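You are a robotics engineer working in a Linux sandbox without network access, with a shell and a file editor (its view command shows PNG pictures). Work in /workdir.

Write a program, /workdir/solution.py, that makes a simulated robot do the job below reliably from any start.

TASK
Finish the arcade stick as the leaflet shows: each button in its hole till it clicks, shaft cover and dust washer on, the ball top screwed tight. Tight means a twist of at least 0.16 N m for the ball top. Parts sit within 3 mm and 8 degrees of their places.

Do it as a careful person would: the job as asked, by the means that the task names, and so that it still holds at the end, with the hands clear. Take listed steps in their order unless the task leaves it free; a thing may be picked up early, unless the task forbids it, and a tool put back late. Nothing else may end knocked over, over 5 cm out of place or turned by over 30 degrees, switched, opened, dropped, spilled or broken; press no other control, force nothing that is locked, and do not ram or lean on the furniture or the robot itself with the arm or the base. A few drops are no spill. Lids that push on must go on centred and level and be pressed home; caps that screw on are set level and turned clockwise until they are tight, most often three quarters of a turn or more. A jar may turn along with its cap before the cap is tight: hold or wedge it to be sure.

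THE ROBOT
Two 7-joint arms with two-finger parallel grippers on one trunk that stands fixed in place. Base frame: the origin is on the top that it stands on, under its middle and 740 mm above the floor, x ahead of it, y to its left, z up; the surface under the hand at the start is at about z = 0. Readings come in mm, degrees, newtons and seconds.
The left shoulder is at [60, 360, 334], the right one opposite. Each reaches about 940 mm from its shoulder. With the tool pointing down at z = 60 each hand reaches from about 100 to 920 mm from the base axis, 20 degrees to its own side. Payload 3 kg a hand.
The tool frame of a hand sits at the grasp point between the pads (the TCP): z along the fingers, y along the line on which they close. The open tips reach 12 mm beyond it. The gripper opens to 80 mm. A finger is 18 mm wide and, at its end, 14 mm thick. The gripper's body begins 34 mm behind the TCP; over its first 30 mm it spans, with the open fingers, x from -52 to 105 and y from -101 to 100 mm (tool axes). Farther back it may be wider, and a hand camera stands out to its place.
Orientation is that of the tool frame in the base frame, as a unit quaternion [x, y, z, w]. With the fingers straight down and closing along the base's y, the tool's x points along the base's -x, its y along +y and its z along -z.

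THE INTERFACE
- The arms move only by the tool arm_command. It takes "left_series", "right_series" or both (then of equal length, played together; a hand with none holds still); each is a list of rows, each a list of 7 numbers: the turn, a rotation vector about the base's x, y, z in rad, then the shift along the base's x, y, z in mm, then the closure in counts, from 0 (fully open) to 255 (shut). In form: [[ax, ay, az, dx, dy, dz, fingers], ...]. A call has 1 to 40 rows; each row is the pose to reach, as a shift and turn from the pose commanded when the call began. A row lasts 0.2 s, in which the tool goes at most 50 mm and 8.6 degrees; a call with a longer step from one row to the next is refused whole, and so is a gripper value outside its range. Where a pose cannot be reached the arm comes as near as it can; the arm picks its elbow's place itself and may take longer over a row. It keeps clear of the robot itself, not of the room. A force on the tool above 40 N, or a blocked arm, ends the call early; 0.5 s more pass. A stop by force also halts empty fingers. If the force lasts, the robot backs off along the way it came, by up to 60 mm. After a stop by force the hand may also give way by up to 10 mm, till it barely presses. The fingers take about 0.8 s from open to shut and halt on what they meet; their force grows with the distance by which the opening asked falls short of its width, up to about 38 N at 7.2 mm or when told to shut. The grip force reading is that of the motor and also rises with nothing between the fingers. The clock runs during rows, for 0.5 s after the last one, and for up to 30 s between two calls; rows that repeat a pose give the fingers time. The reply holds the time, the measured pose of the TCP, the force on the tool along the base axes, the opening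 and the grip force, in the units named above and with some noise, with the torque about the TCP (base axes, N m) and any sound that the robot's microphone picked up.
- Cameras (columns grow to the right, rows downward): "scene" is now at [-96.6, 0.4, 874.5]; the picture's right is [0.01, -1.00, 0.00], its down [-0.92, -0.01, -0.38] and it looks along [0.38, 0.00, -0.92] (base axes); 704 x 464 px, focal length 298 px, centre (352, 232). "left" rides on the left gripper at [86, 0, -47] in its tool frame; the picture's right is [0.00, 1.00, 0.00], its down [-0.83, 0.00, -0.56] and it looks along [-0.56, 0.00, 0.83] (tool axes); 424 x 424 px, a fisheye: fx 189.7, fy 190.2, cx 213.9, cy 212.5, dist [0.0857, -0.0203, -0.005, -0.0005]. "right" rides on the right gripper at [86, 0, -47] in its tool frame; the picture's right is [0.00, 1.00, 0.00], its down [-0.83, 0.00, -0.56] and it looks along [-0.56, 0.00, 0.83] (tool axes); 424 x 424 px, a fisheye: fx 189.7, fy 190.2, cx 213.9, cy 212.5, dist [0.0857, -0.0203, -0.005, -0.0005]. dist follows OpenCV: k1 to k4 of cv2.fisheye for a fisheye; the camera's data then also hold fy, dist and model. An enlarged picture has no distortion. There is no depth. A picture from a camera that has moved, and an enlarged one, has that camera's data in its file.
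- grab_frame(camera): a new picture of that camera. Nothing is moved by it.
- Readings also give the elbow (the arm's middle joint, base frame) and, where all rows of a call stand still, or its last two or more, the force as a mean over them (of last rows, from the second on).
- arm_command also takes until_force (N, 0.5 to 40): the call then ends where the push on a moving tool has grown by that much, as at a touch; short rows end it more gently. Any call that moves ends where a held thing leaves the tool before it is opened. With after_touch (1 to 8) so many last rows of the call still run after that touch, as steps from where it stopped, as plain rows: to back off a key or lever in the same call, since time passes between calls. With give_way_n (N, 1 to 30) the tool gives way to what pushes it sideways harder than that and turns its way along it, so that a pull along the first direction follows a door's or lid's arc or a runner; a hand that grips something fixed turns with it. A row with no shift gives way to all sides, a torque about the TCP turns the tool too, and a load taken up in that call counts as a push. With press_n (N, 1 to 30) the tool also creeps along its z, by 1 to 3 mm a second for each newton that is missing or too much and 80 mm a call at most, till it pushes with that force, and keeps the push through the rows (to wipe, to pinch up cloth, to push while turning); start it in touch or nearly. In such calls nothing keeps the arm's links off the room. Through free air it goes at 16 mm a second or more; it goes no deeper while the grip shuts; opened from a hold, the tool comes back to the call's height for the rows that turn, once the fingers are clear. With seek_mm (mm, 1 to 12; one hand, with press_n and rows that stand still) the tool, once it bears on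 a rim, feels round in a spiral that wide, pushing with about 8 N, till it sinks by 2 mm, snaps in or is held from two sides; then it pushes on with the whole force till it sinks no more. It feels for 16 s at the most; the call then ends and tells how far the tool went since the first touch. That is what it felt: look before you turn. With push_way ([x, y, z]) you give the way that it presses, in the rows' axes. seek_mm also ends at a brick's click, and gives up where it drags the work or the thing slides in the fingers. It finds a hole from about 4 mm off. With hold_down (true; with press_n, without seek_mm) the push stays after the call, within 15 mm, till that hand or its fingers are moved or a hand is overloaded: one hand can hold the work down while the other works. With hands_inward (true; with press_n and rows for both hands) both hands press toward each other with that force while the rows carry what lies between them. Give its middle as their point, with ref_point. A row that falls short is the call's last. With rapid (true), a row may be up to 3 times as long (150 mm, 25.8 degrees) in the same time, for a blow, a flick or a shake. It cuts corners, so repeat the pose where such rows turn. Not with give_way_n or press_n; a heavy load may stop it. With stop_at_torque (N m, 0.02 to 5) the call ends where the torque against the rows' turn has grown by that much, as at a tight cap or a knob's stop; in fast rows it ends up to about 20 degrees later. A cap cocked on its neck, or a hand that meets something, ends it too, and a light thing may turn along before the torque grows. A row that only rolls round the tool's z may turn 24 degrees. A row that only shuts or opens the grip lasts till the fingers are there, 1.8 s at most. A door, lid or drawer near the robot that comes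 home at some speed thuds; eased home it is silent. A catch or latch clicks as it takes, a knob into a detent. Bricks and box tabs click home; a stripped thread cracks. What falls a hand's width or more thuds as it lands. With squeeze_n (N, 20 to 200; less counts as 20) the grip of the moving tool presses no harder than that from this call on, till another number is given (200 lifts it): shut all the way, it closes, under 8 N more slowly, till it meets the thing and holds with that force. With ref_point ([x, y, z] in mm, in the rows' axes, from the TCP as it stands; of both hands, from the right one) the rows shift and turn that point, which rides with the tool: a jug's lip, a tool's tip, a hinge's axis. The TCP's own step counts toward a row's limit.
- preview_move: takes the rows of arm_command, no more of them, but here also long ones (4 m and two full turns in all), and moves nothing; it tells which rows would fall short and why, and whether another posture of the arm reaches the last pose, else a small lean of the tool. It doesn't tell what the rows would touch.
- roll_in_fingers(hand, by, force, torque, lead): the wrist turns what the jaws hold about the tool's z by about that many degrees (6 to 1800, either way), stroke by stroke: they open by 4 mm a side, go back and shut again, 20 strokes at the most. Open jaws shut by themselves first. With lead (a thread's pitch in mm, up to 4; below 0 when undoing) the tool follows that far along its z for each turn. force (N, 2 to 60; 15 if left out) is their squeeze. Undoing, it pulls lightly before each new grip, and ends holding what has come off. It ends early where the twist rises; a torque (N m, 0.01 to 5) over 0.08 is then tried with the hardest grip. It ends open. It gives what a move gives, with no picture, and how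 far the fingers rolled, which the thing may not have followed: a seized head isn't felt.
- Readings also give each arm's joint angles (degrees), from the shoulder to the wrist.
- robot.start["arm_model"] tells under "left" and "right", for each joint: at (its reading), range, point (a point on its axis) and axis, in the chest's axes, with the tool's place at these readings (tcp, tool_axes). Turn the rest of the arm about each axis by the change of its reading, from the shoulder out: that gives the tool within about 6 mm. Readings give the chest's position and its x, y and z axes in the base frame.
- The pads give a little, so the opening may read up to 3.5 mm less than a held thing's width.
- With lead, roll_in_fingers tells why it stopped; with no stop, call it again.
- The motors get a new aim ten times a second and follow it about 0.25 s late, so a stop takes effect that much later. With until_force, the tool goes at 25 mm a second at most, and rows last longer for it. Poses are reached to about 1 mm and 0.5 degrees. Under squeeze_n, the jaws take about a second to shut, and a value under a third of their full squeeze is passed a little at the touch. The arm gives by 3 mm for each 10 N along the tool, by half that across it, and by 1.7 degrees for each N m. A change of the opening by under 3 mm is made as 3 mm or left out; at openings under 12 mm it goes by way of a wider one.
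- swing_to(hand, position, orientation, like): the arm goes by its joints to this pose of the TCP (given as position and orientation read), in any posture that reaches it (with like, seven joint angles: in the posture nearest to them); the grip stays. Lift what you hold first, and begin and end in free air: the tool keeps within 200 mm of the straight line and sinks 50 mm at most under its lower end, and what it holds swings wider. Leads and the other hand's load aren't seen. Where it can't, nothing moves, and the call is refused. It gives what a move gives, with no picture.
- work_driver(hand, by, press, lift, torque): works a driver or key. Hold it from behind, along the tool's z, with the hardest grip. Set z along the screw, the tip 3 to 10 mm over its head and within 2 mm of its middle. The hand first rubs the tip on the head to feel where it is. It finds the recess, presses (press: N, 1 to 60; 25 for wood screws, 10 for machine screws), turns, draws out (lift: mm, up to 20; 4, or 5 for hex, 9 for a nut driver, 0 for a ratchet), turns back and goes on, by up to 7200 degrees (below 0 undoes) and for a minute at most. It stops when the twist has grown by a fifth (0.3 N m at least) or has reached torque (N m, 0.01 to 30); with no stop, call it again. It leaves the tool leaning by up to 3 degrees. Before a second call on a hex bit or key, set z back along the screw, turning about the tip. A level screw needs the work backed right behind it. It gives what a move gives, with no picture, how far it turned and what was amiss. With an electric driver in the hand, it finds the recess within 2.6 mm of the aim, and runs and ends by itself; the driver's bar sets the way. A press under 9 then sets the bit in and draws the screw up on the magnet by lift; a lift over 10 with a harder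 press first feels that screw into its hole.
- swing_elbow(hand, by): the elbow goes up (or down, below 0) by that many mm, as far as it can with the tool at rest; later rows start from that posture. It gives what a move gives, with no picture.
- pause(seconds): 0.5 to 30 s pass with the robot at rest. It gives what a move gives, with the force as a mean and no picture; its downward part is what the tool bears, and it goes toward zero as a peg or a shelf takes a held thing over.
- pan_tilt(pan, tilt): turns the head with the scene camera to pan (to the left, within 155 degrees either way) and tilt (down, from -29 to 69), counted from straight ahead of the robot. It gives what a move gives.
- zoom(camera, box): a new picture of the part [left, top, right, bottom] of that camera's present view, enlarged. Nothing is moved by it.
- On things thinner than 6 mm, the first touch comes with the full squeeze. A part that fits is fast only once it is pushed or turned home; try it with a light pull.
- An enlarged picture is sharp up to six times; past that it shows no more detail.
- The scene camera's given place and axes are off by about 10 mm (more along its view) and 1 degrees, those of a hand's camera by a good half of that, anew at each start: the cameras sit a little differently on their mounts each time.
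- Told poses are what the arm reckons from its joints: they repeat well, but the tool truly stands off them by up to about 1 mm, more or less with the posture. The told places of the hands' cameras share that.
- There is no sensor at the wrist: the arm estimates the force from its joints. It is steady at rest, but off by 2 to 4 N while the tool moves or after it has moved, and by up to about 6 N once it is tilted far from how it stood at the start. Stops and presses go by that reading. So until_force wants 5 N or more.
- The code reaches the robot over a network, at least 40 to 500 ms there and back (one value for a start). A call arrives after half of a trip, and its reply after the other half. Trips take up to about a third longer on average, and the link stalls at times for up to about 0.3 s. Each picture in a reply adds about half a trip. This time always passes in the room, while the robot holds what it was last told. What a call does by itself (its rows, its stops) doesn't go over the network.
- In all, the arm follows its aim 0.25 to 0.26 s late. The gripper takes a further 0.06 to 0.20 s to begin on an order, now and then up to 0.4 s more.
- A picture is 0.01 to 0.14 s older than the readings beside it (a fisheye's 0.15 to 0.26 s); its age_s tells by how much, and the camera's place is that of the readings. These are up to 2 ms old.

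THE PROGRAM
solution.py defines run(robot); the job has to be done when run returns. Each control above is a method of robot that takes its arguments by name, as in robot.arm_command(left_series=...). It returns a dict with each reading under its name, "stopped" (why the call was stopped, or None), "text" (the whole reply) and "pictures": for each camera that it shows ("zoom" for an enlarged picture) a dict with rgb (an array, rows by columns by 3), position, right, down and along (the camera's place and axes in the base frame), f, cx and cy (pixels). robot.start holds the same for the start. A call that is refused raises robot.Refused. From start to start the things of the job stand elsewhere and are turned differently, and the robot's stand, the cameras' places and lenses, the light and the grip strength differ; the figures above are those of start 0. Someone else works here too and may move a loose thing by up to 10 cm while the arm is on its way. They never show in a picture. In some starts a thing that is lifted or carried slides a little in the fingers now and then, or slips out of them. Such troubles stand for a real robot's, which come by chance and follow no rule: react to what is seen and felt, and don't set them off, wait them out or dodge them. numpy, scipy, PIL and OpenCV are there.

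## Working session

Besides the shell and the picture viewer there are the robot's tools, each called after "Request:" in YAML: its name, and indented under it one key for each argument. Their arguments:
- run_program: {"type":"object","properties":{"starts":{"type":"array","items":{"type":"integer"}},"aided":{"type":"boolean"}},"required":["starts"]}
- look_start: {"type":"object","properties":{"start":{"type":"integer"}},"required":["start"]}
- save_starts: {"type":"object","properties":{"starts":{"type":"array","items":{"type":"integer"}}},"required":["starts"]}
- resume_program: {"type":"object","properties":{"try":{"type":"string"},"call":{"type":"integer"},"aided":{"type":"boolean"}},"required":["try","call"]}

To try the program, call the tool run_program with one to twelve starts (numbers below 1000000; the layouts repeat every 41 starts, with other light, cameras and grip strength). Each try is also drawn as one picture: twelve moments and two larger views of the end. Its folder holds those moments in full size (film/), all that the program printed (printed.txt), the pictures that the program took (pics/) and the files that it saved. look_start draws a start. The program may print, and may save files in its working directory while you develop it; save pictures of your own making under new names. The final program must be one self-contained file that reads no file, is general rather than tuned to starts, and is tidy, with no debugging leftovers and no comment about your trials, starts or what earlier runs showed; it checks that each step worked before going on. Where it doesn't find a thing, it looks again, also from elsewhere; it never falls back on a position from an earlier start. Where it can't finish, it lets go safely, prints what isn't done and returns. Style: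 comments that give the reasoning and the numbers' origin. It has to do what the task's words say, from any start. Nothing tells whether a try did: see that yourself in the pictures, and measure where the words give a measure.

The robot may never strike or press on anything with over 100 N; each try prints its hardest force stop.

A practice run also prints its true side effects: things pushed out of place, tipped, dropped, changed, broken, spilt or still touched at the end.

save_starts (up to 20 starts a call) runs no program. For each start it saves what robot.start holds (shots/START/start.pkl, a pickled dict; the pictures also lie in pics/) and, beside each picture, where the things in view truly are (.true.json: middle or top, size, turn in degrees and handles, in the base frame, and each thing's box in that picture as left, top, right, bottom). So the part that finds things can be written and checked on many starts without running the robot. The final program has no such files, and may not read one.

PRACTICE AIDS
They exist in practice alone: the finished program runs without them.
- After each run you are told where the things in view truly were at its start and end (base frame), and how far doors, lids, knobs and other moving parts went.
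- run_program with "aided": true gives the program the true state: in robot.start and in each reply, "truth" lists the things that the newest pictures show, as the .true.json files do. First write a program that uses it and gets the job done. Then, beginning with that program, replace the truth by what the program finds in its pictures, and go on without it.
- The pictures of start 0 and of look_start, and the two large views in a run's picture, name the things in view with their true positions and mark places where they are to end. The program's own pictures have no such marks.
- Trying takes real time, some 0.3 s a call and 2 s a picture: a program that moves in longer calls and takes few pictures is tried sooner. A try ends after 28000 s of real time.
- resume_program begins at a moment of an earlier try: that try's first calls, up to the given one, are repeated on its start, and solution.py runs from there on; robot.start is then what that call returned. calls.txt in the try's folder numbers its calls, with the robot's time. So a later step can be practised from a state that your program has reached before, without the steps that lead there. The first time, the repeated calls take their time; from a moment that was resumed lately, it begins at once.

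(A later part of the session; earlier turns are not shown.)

View /workdir/pics/a.png

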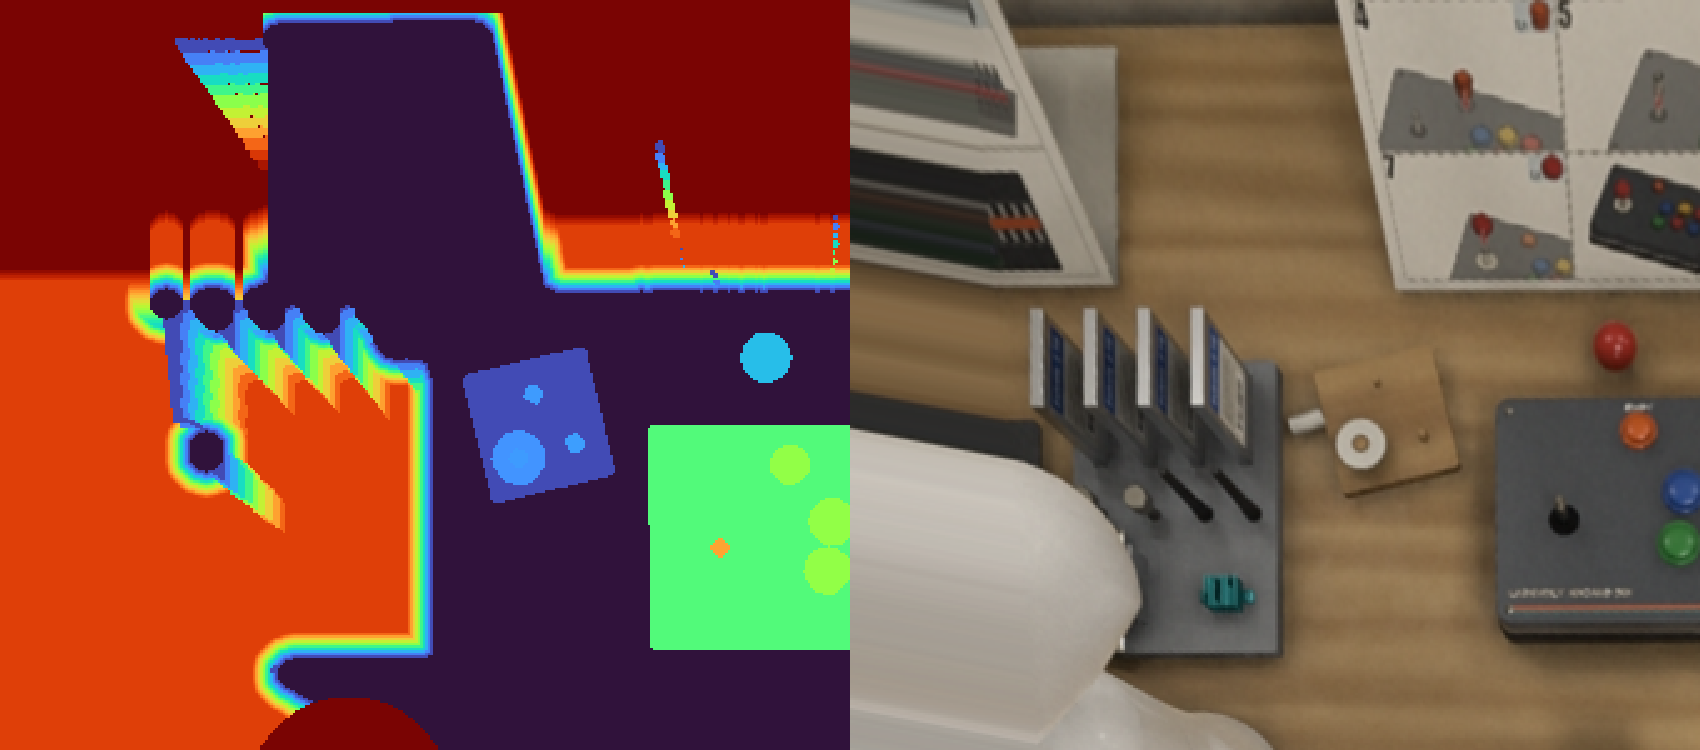

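```bash
cd /workdir; ls; wc -l src/*.py; cat src/a_*.py src/b_*.py src/c_*.py
```

```text
__pycache__
dev
pics
runs
shots
solution.py
src
start0
tools
  131 src/a_geometry.py
  222 src/b_things.py
  194 src/c_vision.py
  268 src/d_arms.py
  249 src/e_table.py
  263 src/f_planning.py
  430 src/g_job.py
 1757 total
"""Finish the arcade stick: seven buttons, shaft cover, dust washer and ball top.

The scene camera maps the table. The hand cameras, first calibrated on the holes of the case,
measure each part before it is taken, again in the fingers, and again where it was put. A part
that cannot go in as it is held is set down upright on a free spot and taken anew.
Lengths are in mm, angles in degrees, forces in N; places are in the base frame.
"""
import copy
import heapq
from collections import namedtuple
from contextlib import suppress
from functools import cached_property, lru_cache
from itertools import product

import cv2
import numpy as np
from scipy.spatial.transform import Rotation


class Setback(Exception):
    """A step did not go as planned; the job looks again and starts that step over."""


def expect(condition, trouble):
    if not condition:
        raise Setback(trouble)


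# ------------------------------------------------------------------------------------ geometry

EX, EY, UP = np.eye(3)


def unit(v):
    return v / (np.linalg.norm(v, axis=-1, keepdims=True) + 1e-12)


def distance(a, b):
    return float(np.linalg.norm(np.subtract(a, b)))


def angle(a, b):
    return float(np.degrees(np.arccos(np.clip(unit(a) @ unit(b), -1, 1))))


def wrap(degrees):
    return (degrees + 180) % 360 - 180


def heading(v):
    return float(np.degrees(np.arctan2(v[1], v[0])))


def spin(vector):
    return cv2.Rodrigues(np.array(vector, float))[0]


def turn(axis, degrees):
    return spin(np.radians(degrees) * axis)


def axes_about(z):
    """Right-handed axes (columns) whose third is z."""
    z = unit(z)
    x = unit(np.cross(EY if abs(z[1]) < 0.9 else EX, z))
    return np.column_stack([x, np.cross(z, x), z])


def at_height(point, z):
    return np.array([point[0], point[1], z], float)


def circle(count):
    a = np.linspace(0, 2 * np.pi, count, endpoint=False)
    return np.column_stack([np.cos(a), np.sin(a), np.zeros(count)])


def grid(*ticks):
    return np.stack(np.meshgrid(*ticks, indexing="ij"), -1).reshape(-1, len(ticks))


def disc(radius):
    """A round kernel; the radius is in pixels."""
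    size = 2 * int(round(radius)) + 1
    return cv2.getStructuringElement(cv2.MORPH_ELLIPSE, (size, size))


class Body:
    """Something with a place (at) and axes of its own (the columns of axes)."""

    def __init__(self, at, axes=np.eye(3)):
        self.at, self.axes = np.array(at, float), axes

    def local(self, points):
        return (points - self.at) @ self.axes

    def world(self, points):
        return self.at + np.asarray(points) @ self.axes.T

    def placed(self, at, axes=None):
        other = copy.copy(self)
        other.at, other.axes = np.array(at, float), self.axes if axes is None else axes
        return other

    def moved(self, step):
        """Shifted by step[:3] and turned about its own place by the rotation vector step[3:]."""
        return self.placed(self.at + step[:3], spin(step[3:]) @ self.axes)

    def seen_from(self, frame):
        return self.placed(frame.local(self.at), frame.axes.T @ self.axes)

    def carried_by(self, frame):
        return self.placed(frame.world(self.at), frame.axes @ self.axes)


class Box(Body):
    def __init__(self, x, y, z):
        spans = np.sort(np.array([x, y, z], float))
        super().__init__(spans.mean(1))
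        self.half = (spans[:, 1] - spans[:, 0]) / 2

    def blocks(self, points, eye):
        """Whether it stands between each point and the eye."""
        start = self.local(points)
        way = self.local(eye) - start + 1e-9
        first, last = np.sort([(-self.half - start) / way, (self.half - start) / way], 0)
        return np.maximum(first.max(-1), 0) < np.minimum(last.min(-1), 1)

    def skin(self, spacing):
        points = grid(*[np.linspace(-h, h, int(np.ceil(2 * h / spacing)) + 1) for h in self.half])
        return self.world(points[np.isclose(np.abs(points), self.half).any(1)])


# ---------------------------------------------------------------------------------- the things

class Shape:
    """A turned shape: its outer profile as (radius, height above its middle), from the foot up.

    grip is the height at which the pads take it, topple the tilt from which it still settles
    upright when let go (about half of its tipping angle), bore the radius of a through hole.
    """

    def __init__(self, profile, grip, topple, bore=0.):
        self.r, self.h = np.array(profile, float).T
        self.grip, self.topple, self.bore = grip, topple, bore
        self.radius, self.foot, self.top = self.r.max(), self.h[0], self.h[-1]


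def button_shape(less):
    """Body, flange and domed cap; the small button is the large one with 3 mm less radius."""
    profile = [(13.3, 0), (14.75, 1.5), (14.75, 20.4), (16.5, 20.4), (16.5, 24), (15.5, 24.8),
               (12.4, 24.8), (12.4, 27.2), (11.3, 28.1), (5, 29.1)]
    return Shape([(r - less, h - 14.5) for r, h in profile], grip=7.7, topple=15)


# All sizes were measured in calibrated pictures of the parts.
LARGE, SMALL = button_shape(0), button_shape(3)
TUBE = Shape([(6.5, -13.5), (6.5, 13.5)], grip=6, topple=7, bore=4.8)
RING = Shape([(19, -1), (19, 1)], grip=0, topple=40, bore=7.2)
# The ball is a sphere of 35 mm, cut flat 15.5 mm under its middle, where its hole is.
SPHERE = Shape([(17.5 * np.cos(a), 17.5 * np.sin(a)) for a in np.linspace(-1.088, 1.56, 22)],
               grip=0, topple=20)
SOCKET = 3.2  # the radius of that hole
SHAFT = Shape([(4.5, 0), (4.5, 28), (3, 28), (3, 37)], grip=0, topple=0)

Kind = namedtuple("Kind", "name colour shape")
RED, YELLOW, BLUE, GREEN = (Kind(f"{colour} button", colour, LARGE)
                            for colour in ("red", "yellow", "blue", "green"))
ORANGE = Kind("orange button", "orange", SMALL)
COVER = Kind("shaft cover", "white", TUBE)
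WASHER = Kind("dust washer", "white", RING)
BALL = Kind("ball top", "red", SPHERE)
STICK = Kind("shaft", "white", SHAFT)

# The leaflet's steps in its order. A seat is where the part's middle ends, from the middle of
# the panel: to the right, toward the START hole, and up.
Step = namedtuple("Step", "kind seat")
STEPS = [Step(RED, (86, 22, -5.9)), Step(YELLOW, (49, 24, -5.9)), Step(BLUE, (12, 12, -5.9)),
         Step(BLUE, (86, -17, -5.9)), Step(RED, (47, -15, -5.9)), Step(GREEN, (8, -27, -5.9)),
         Step(ORANGE, (-22, 58, -5.9)),
         Step(COVER, (-78, -8, 13.5)), Step(WASHER, (-78, -8, 1)), Step(BALL, (-78, -8, 44))]
BUTTON_STEPS, (COVER_STEP, WASHER_STEP, BALL_STEP) = STEPS[:7], STEPS[7:]
PANEL = 52.5  # height of the panel over the table

# Points on the edges that a camera should see, the directions across them (outward), and the
# colour on their inner side.
Edges = namedtuple("Edges", "points normals colour")


def ring_edges(middle, axes, radius, eye, colour):
    out = circle(40 if radius > 6 else 24) @ axes.T
    points = middle + radius * out
    return Edges(points, unit(np.cross(np.cross(axes[:, 2], out), eye - points))
                 * np.sign((eye - middle) @ axes[:, 2]), colour)


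def line_edges(start, end, normal, eye, colour):
    points = np.linspace(start, end, int(distance(start, end) / 4))
    across = unit(np.cross(end - start, eye - points))
    return Edges(points, across * np.sign(across @ normal)[:, None], colour)


class Part(Body):
    def __init__(self, kind, at, axis=UP):
        super().__init__(at, axes_about(np.asarray(axis, float)))
        self.kind, self.shape, self.colour = kind, kind.shape, kind.colour

    @property
    def axis(self):
        return self.axes[:, 2]

    @property
    def foot(self):
        return self.at + self.shape.foot * self.axis

    @property
    def tilt(self):
        tilt = angle(self.axis, UP)
        return min(tilt, 180 - tilt) if self.shape.bore else tilt

    @property
    def depth(self):
        """How far its lowest point lies under its middle."""
        rise = self.axis[2]
        return float((self.shape.r * np.sqrt(max(0., 1 - rise ** 2)) - self.shape.h * rise).max())

    def resting(self, level):
        return self.placed(at_height(self.at, level + self.depth))

    def skin(self):
        s = self.shape
        rings = zip(np.r_[s.r[0] / 2, s.r, s.r[-1] / 2], np.r_[s.foot, s.h, s.top])
        return self.world(np.vstack([r * circle(16) + h * UP for r, h in rings]))

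    def blocks(self, points, eye):
        s, way = self.shape, unit(eye - points)
        nearest = ((self.at - points) * way).sum(1)
        # Starting 1 mm out and allowing 0.2 mm keeps an edge from hiding itself.
        steps = np.maximum(nearest + np.linspace(-1, 1, 25)[:, None] * max(s.radius, s.top), 1)
        p = self.local(points + steps[..., None] * way)
        r = np.hypot(p[..., 0], p[..., 1])
        return ((r < np.interp(p[..., 2], s.h, s.r, left=0, right=0) - 0.2) & (r > s.bore)).any(0)

    def edges(self, eye):
        """Its outline, where the surface turns away from the eye, and the mouth of its bore."""
        s, e = self.shape, self.local(eye)
        if s is SPHERE:
            sight = axes_about(eye - self.at)
            back = s.radius ** 2 / distance(eye, self.at)
            rim = ring_edges(self.at + back * sight[:, 2], sight,
                             np.sqrt(s.radius ** 2 - back ** 2), eye, self.colour)
            socket = ring_edges(self.foot, self.axes, SOCKET, eye, "dark")
            return [rim, socket] if e[2] < s.foot else [rim]
        r, h = np.r_[0, s.r, 0], np.r_[s.foot, s.h, s.top]
        lengths = np.hypot(np.diff(r), np.diff(h))
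        out, up = np.diff(h) / lengths, -np.diff(r) / lengths
        around = circle(56 if s.radius > 10 else 24)  # points about as dense as along its sides
        points, normals = [], []
        facing = out[:, None] * (around @ e - r[:-1, None]) + (up * (e[2] - h[:-1]))[:, None] > 0
        for k in range(1, len(lengths)):
            if up[k] * out[k - 1] - out[k] * up[k - 1] > 0:  # a convex corner
                way = around[facing[k - 1] != facing[k]]
                p = r[k] * way + h[k] * UP
                n = unit(np.cross(np.cross(UP, way), e - p))
                mean = (out[k - 1] + out[k]) * way + (up[k - 1] + up[k]) * UP
                points.append(p)
                normals.append(n * np.sign((n * mean).sum(1))[:, None])
        for k in np.flatnonzero(out > 0.3):
            cosine = (r[k] - up[k] * (e[2] - h[k]) / out[k]) / max(np.hypot(*e[:2]), 1e-6)
            for side in (-1, 1) if abs(cosine) < 1 else ():
                way = turn(UP, heading(e) + side * np.degrees(np.arccos(cosine)))[:, 0]
                t = (np.arange(0.75, lengths[k], 1.5) / lengths[k])[:, None]
                points.append((r[k] + t * (r[k + 1] - r[k])) * way
                              + (h[k] + t * (h[k + 1] - h[k])) * UP)
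                normals.append(np.tile(out[k] * way + up[k] * UP, (len(t), 1)))
        points, normals = self.world(np.vstack(points)), np.vstack(normals) @ self.axes.T
        # An edge with the part itself behind it hardly shows.
        shows = ~self.blocks(points + 0.8 * normals, 2 * points - eye)
        found = [Edges(points[shows], normals[shows], self.colour)]
        if s.bore and abs(e[2]) > s.top:
            mouth = self.world(np.sign(e[2]) * s.top * UP)
            found.append(ring_edges(mouth, self.axes, s.bore, eye,
                                    "dark" if self.colour == "white" else "any"))
        return found


class Case(Body):
    """Its place is the middle of its panel. done lists the steps whose parts are on it."""
    HALF = np.array([132., 87.])
    STRIPE = (112., -73.4, 1.4)  # the orange line: half length, place, half width
    DISC = 12.  # radius of the black disc round the shaft

    def __init__(self, at, yaw, done):
        super().__init__(at_height(at, PANEL), turn(UP, yaw))
        self.done = done

    def seated(self, step):
        return Part(step.kind, self.world(step.seat))

    def mouth(self, step):
        return self.world(at_height(step.seat, 0))

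    def fittings(self):
        return [self.seated(step) for step in self.done] + [Part(STICK, self.mouth(COVER_STEP))]

    def block(self):
        x, y = self.HALF
        return Box((-x, x), (-y, y), (-PANEL, -1.5)).carried_by(self)

    def covers(self, point, margin=0.):
        return bool((np.abs(self.local(point)[:2]) < self.HALF + margin).all())

    def blocks(self, points, eye):
        return np.any([thing.blocks(points, eye) for thing in [self.block(), *self.fittings()]], 0)

    def edges(self, eye):
        half, v, width = self.STRIPE
        found = [line_edges(self.world([-half, v + side * width, 0]),
                            self.world([half, v + side * width, 0]),
                            side * self.axes[:, 1], eye, "bright") for side in (-1, 1)]
        for step in BUTTON_STEPS:
            if step in self.done:
                for points, normals, colour in self.seated(step).edges(eye):
                    shows = points[:, 2] > self.at[2]
                    found.append(Edges(points[shows], normals[shows], colour))
            else:
                found.append(ring_edges(self.mouth(step) - 0.7 * UP, self.axes,
                                        step.kind.shape.r[1] + 0.3, eye, "dark"))
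        if WASHER_STEP in self.done:
            return found + self.seated(WASHER_STEP).edges(eye)[:1]
        return found + [ring_edges(self.mouth(COVER_STEP), self.axes, self.DISC, eye, "dark")]


class Board(Body):
    """The wooden board with three pegs on which the washer lies; its place is the washer's peg."""
    X, Y, HEIGHT = (-26., 70.), (-28., 72.), 10.
    SEAT = 22.  # how high the washer lies
    PEGS, PEG_HEIGHT = np.array([(0., 0., 0.), (24., 47., 0.), (47., 1., 0.)]), 26.

    def corners(self):
        return self.world([(self.X[i], self.Y[j], 0) for i, j in ((0, 0), (1, 0), (1, 1), (0, 1))])

    def covers(self, point):
        x, y, _ = self.local(point)
        return self.X[0] < x < self.X[1] and self.Y[0] < y < self.Y[1]

    def edges(self, eye):
        corners = self.corners() + self.HEIGHT * UP
        return [line_edges(a, b, np.cross(b - a, UP), eye, "any")
                for a, b in zip(corners, np.roll(corners, -1, 0))]

    def blocks(self, points, eye):
        return Box(self.X, self.Y, (0, self.HEIGHT - 1)).carried_by(self).blocks(points, eye)


# ------------------------------------------------------------------------- measuring by camera

# Colours as (log red/green, log green/blue), which shading hardly changes; read off pictures.
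COLOURS = [("table", 0.25, 0.42), ("table", 0.30, 0.58), ("white", 0.02, 0.02),
           ("white", 0.10, 0.12), ("teal", -0.7, 0.0), ("red", 1.0, 0.2), ("red", 1.0, 0.48),
           ("red", 0.7, 0.1), ("orange", 0.72, 0.78), ("orange", 0.63, 0.47),
           ("yellow", 0.27, 1.1), ("green", -0.45, 0.6), ("blue", -0.3, -0.42)]
COLOUR_NAMES = np.array([c[0] for c in COLOURS])
COLOUR_VALUES = np.array([c[1:] for c in COLOURS], np.float32)


def chroma(rgb):
    logs = np.log(np.maximum(rgb, 0) + 6)  # the 6 tames the grain in dark pixels
    return logs[..., :2] - logs[..., 1:]


def colour_gap(rgb, colour):
    values = COLOUR_VALUES[COLOUR_NAMES == colour]
    return np.linalg.norm(chroma(rgb)[..., None, :] - values, axis=-1).min(-1)


def name_colours(rgb, cast=0.):
    """The name of each pixel's nearest colour."""
    gaps = ((chroma(rgb)[..., None, :] - cast - COLOUR_VALUES) ** 2).sum(-1)
    return COLOUR_NAMES[gaps.argmin(-1)]


class View(Body):
    """A picture without distortion. Its axes are right, down and along; screens are the things
    that may stand in the way of what is looked at."""

    def __init__(self, rgb, at, axes, f, centre, screens=()):
        super().__init__(at, axes)
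        self.rgb, self.f, self.centre, self.screens = rgb, f, np.array(centre), list(screens)

    def pixels(self, points):
        p = self.local(points)
        return self.centre + self.f * p[..., :2] / np.maximum(p[..., 2:], 1)

    def rays(self, pixels):
        p = (np.asarray(pixels) - self.centre) / self.f
        return unit(np.concatenate([p, np.ones_like(p[..., :1])], -1) @ self.axes.T)

    def on_level(self, pixels, z):
        rays = self.rays(pixels)
        return self.at + rays * (z - self.at[2]) / rays[..., 2:]

    def shows(self, points, margin=3):
        pixels = self.pixels(points)
        return ((pixels > margin) & (pixels < np.array(self.rgb.shape[1::-1]) - margin)).all(-1)

    def sample(self, points):
        pixels = (self.pixels(points) - 0.5).astype(np.float32)
        return cv2.remap(self.rgb, pixels, None, cv2.INTER_CUBIC, borderMode=cv2.BORDER_REPLICATE)

    def hidden(self, points, screens):
        blocked = np.zeros(len(points), bool)
        for screen in screens:
            blocked |= screen.blocks(points, self.at)
        return blocked


def trace(view, body, reach, screens=()):
    """Looks across each visible edge of the body, up to reach either way, for the real edge.

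    Gives the points, their normals, how far out the real edges lie, and how sure each is (0..1).
    """
    found = [(np.zeros((0, 3)), np.zeros((0, 3)), np.zeros(0), np.zeros(0))]
    groups = body.edges(view.at)
    every = np.vstack([group.points for group in groups])
    seen = view.shows(every)
    seen[seen] = ~view.hidden(every[seen], [body, *view.screens, *screens])
    ends = np.cumsum([len(group.points) for group in groups])
    for (points, normals, colour), keep in zip(groups, np.split(seen, ends[:-1])):
        if not keep.any():
            continue
        points, normals = points[keep], normals[keep]
        pixel = view.local(points)[:, 2].mean() / view.f
        pace = max(pixel / 2, reach / 16, 0.12)
        count = int(np.ceil(reach / pace)) + 1
        offsets = pace * np.arange(-count, count + 1)

        def across(by):
            rgb = view.sample(points[:, None] + (offsets + by)[:, None] * normals[:, None])
            return np.maximum(cv2.GaussianBlur(rgb, (7, 1), 1.2), 0)

        change = (across(pace) - across(-pace)) / (across(0).mean(1, keepdims=True) + 30)
        strength = np.abs(change).sum(-1)
        if colour in ("dark", "bright"):
            strength = np.maximum(change.sum(-1) * (1 if colour == "dark" else -1), 0)
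        elif colour == "white":  # even in its shade it has more blue than the wood or the panel
            strength = np.maximum(-3 * change[..., 2], 0)
        elif colour != "any":
            # Glare bleaches the outer millimetre of a glossy part, so its colour counts deeper in.
            inside = np.minimum(*[colour_gap(across(-4 * pace - d), colour) for d in (0, 1.5)])
            strength *= np.clip((colour_gap(across(4 * pace), colour) - inside) / 0.3, 0, 1)
        # Of two like edges the nearer one wins.
        best = np.argmax(strength * np.exp(-0.7 * (offsets / reach) ** 2), 1)
        inner = np.clip(best, 1, len(offsets) - 2)
        before, peak, after = (strength[np.arange(len(best)), inner + k] for k in (-1, 0, 1))
        between = np.clip((after - before) / (4 * peak - 2 * before - 2 * after + 1e-6), -1, 1)
        sure = peak ** 2 / (peak ** 2 + 0.08 ** 2) * (best == inner)  # 0.08 is twice the grain
        found.append((points, normals, offsets[inner] + pace * between, sure))
    return [np.concatenate(column) for column in zip(*found)]


def levers(points, normals, pivot):
    """How far each edge goes outward for a shift of its body, and for a turn about the pivot."""
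    return np.hstack([normals, np.cross(points - pivot, normals)])


def robust_step(rows, offsets, sure, reach, spread, strayed):
    """The step that best explains the offsets, with stray edges weighed down. The unknowns have
    already strayed so far from their first guess, which is good to within spread."""
    scale = max(reach / 4, 0.2)
    step, weights = np.zeros(len(spread)), sure
    for _ in range(6):
        # Neighbouring edge points share their errors, so each counts as good to 1 mm only.
        normal = rows.T @ (weights[:, None] * rows) + np.diag(spread ** -2.)
        step = np.linalg.solve(normal, rows.T @ (weights * offsets) - strayed / spread ** 2)
        weights = sure / (1 + ((offsets - rows @ step) / scale) ** 2) ** 2
    return step


def support(views, body, screens=()):
    """The share of the body's visible edges that the pictures confirm."""
    total = count = 0
    for view in views:
        near = max(0.5, distance(view.at, body.at) / view.f)
        _, _, offsets, sure = trace(view, body, 2.5 * near, screens)
        total += (sure * np.exp(-0.5 * (offsets / near) ** 2)).sum()
        count += len(sure)
    return total / max(count, 30)


def fit(views, body, shift, tilt, reaches=(4, 2.5, 1.5, 1), screens=(), frame=np.eye(3)):
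    """Moves the body till its edges lie on those in the pictures. shift and tilt tell how far
    it may be from the guess, along and about the axes of frame."""
    spread = np.r_[np.broadcast_to(shift, 3), np.radians(np.broadcast_to(tilt, 3))]
    basis, strayed = np.kron(np.eye(2), frame), np.zeros(6)
    for reach in reaches:
        traces = [trace(view, body, reach, screens) for view in views]
        points, normals, offsets, sure = map(np.concatenate, zip(*traces))
        step = robust_step(levers(points, normals, body.at) @ basis, offsets, sure, reach,
                           spread, strayed)
        strayed += step
        body = body.moved(basis @ step)
    return body


def find_socket(view, ball):
    """The ball, turned so that its hole is where the picture shows it; None if it shows none."""
    # Seen more than 65 degrees off its axis, the hole is too thin a slit.
    sight = axes_about(view.at - ball.at)
    turns = [v for v in grid(*[np.radians(np.arange(-66, 67, 2.5))] * 2, [0.]) if v @ v < 1.3]
    frames = np.array([sight @ spin(v) for v in turns])
    flat = np.vstack([0.5 * SOCKET * circle(6), 1.7 * SOCKET * circle(12)]) - SPHERE.foot * UP
    points = ball.at + np.einsum("nij,kj->nki", frames, flat)
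    rgb = view.sample(points)
    dark = (rgb[:, :6, 0].mean(1) + 3) / (np.sort(rgb[:, 6:, 0])[:, 2] + 3)
    hidden = view.hidden(points[:, :6].reshape(-1, 3), view.screens).reshape(-1, 6).any(1)
    dark[hidden | ((name_colours(rgb[:, 6:]) == "red").mean(1) < 0.6)] = 1
    if dark.min() > 0.75:  # shading alone gives 0.9 and more, the hole about 0.5
        return None
    ball = Part(BALL, ball.at, -frames[dark.argmin()][:, 2])
    return fit([view], ball, 1, 10, (2, 1.5, 1, 1))


def calibrate(views, case, error, spread, case_spread):
    """Finds the camera's error and the case's place with which all views agree on its edges.
    The views stand where the camera was told to be; the spreads tell what to trust how far."""
    spread = np.r_[np.repeat(spread, 3), case_spread, case_spread, 0.01, 0.01, 0.01, case_spread / 3]
    spread[[3, 4, 5, 9, 10, 11]] *= np.pi / 180
    strayed = np.r_[error, np.zeros(6)]
    for reach in (10, 8, 5, 3, 2, 1.5, 1, 1):
        rows, traces = [], []
        for view in views:
            view = corrected(view, strayed[:6])
            points, normals, *found = trace(view, case, max(reach, 1.5 * view.at[2] / view.f))
            rows.append(np.hstack([-levers(points, normals, view.at) @ np.kron(np.eye(2), view.axes),
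                                   levers(points, normals, case.at)]))
            traces.append(found)
        step = robust_step(np.vstack(rows), *map(np.concatenate, zip(*traces)), reach, spread,
                           strayed)
        strayed += step
        case = case.moved(step[6:])
    return strayed[:6], case


def corrected(camera, error):
    """The camera where it truly is; the error is a shift and a turn in its own axes."""
    return camera.placed(camera.world(error[:3]), camera.axes @ spin(error[3:]))
```

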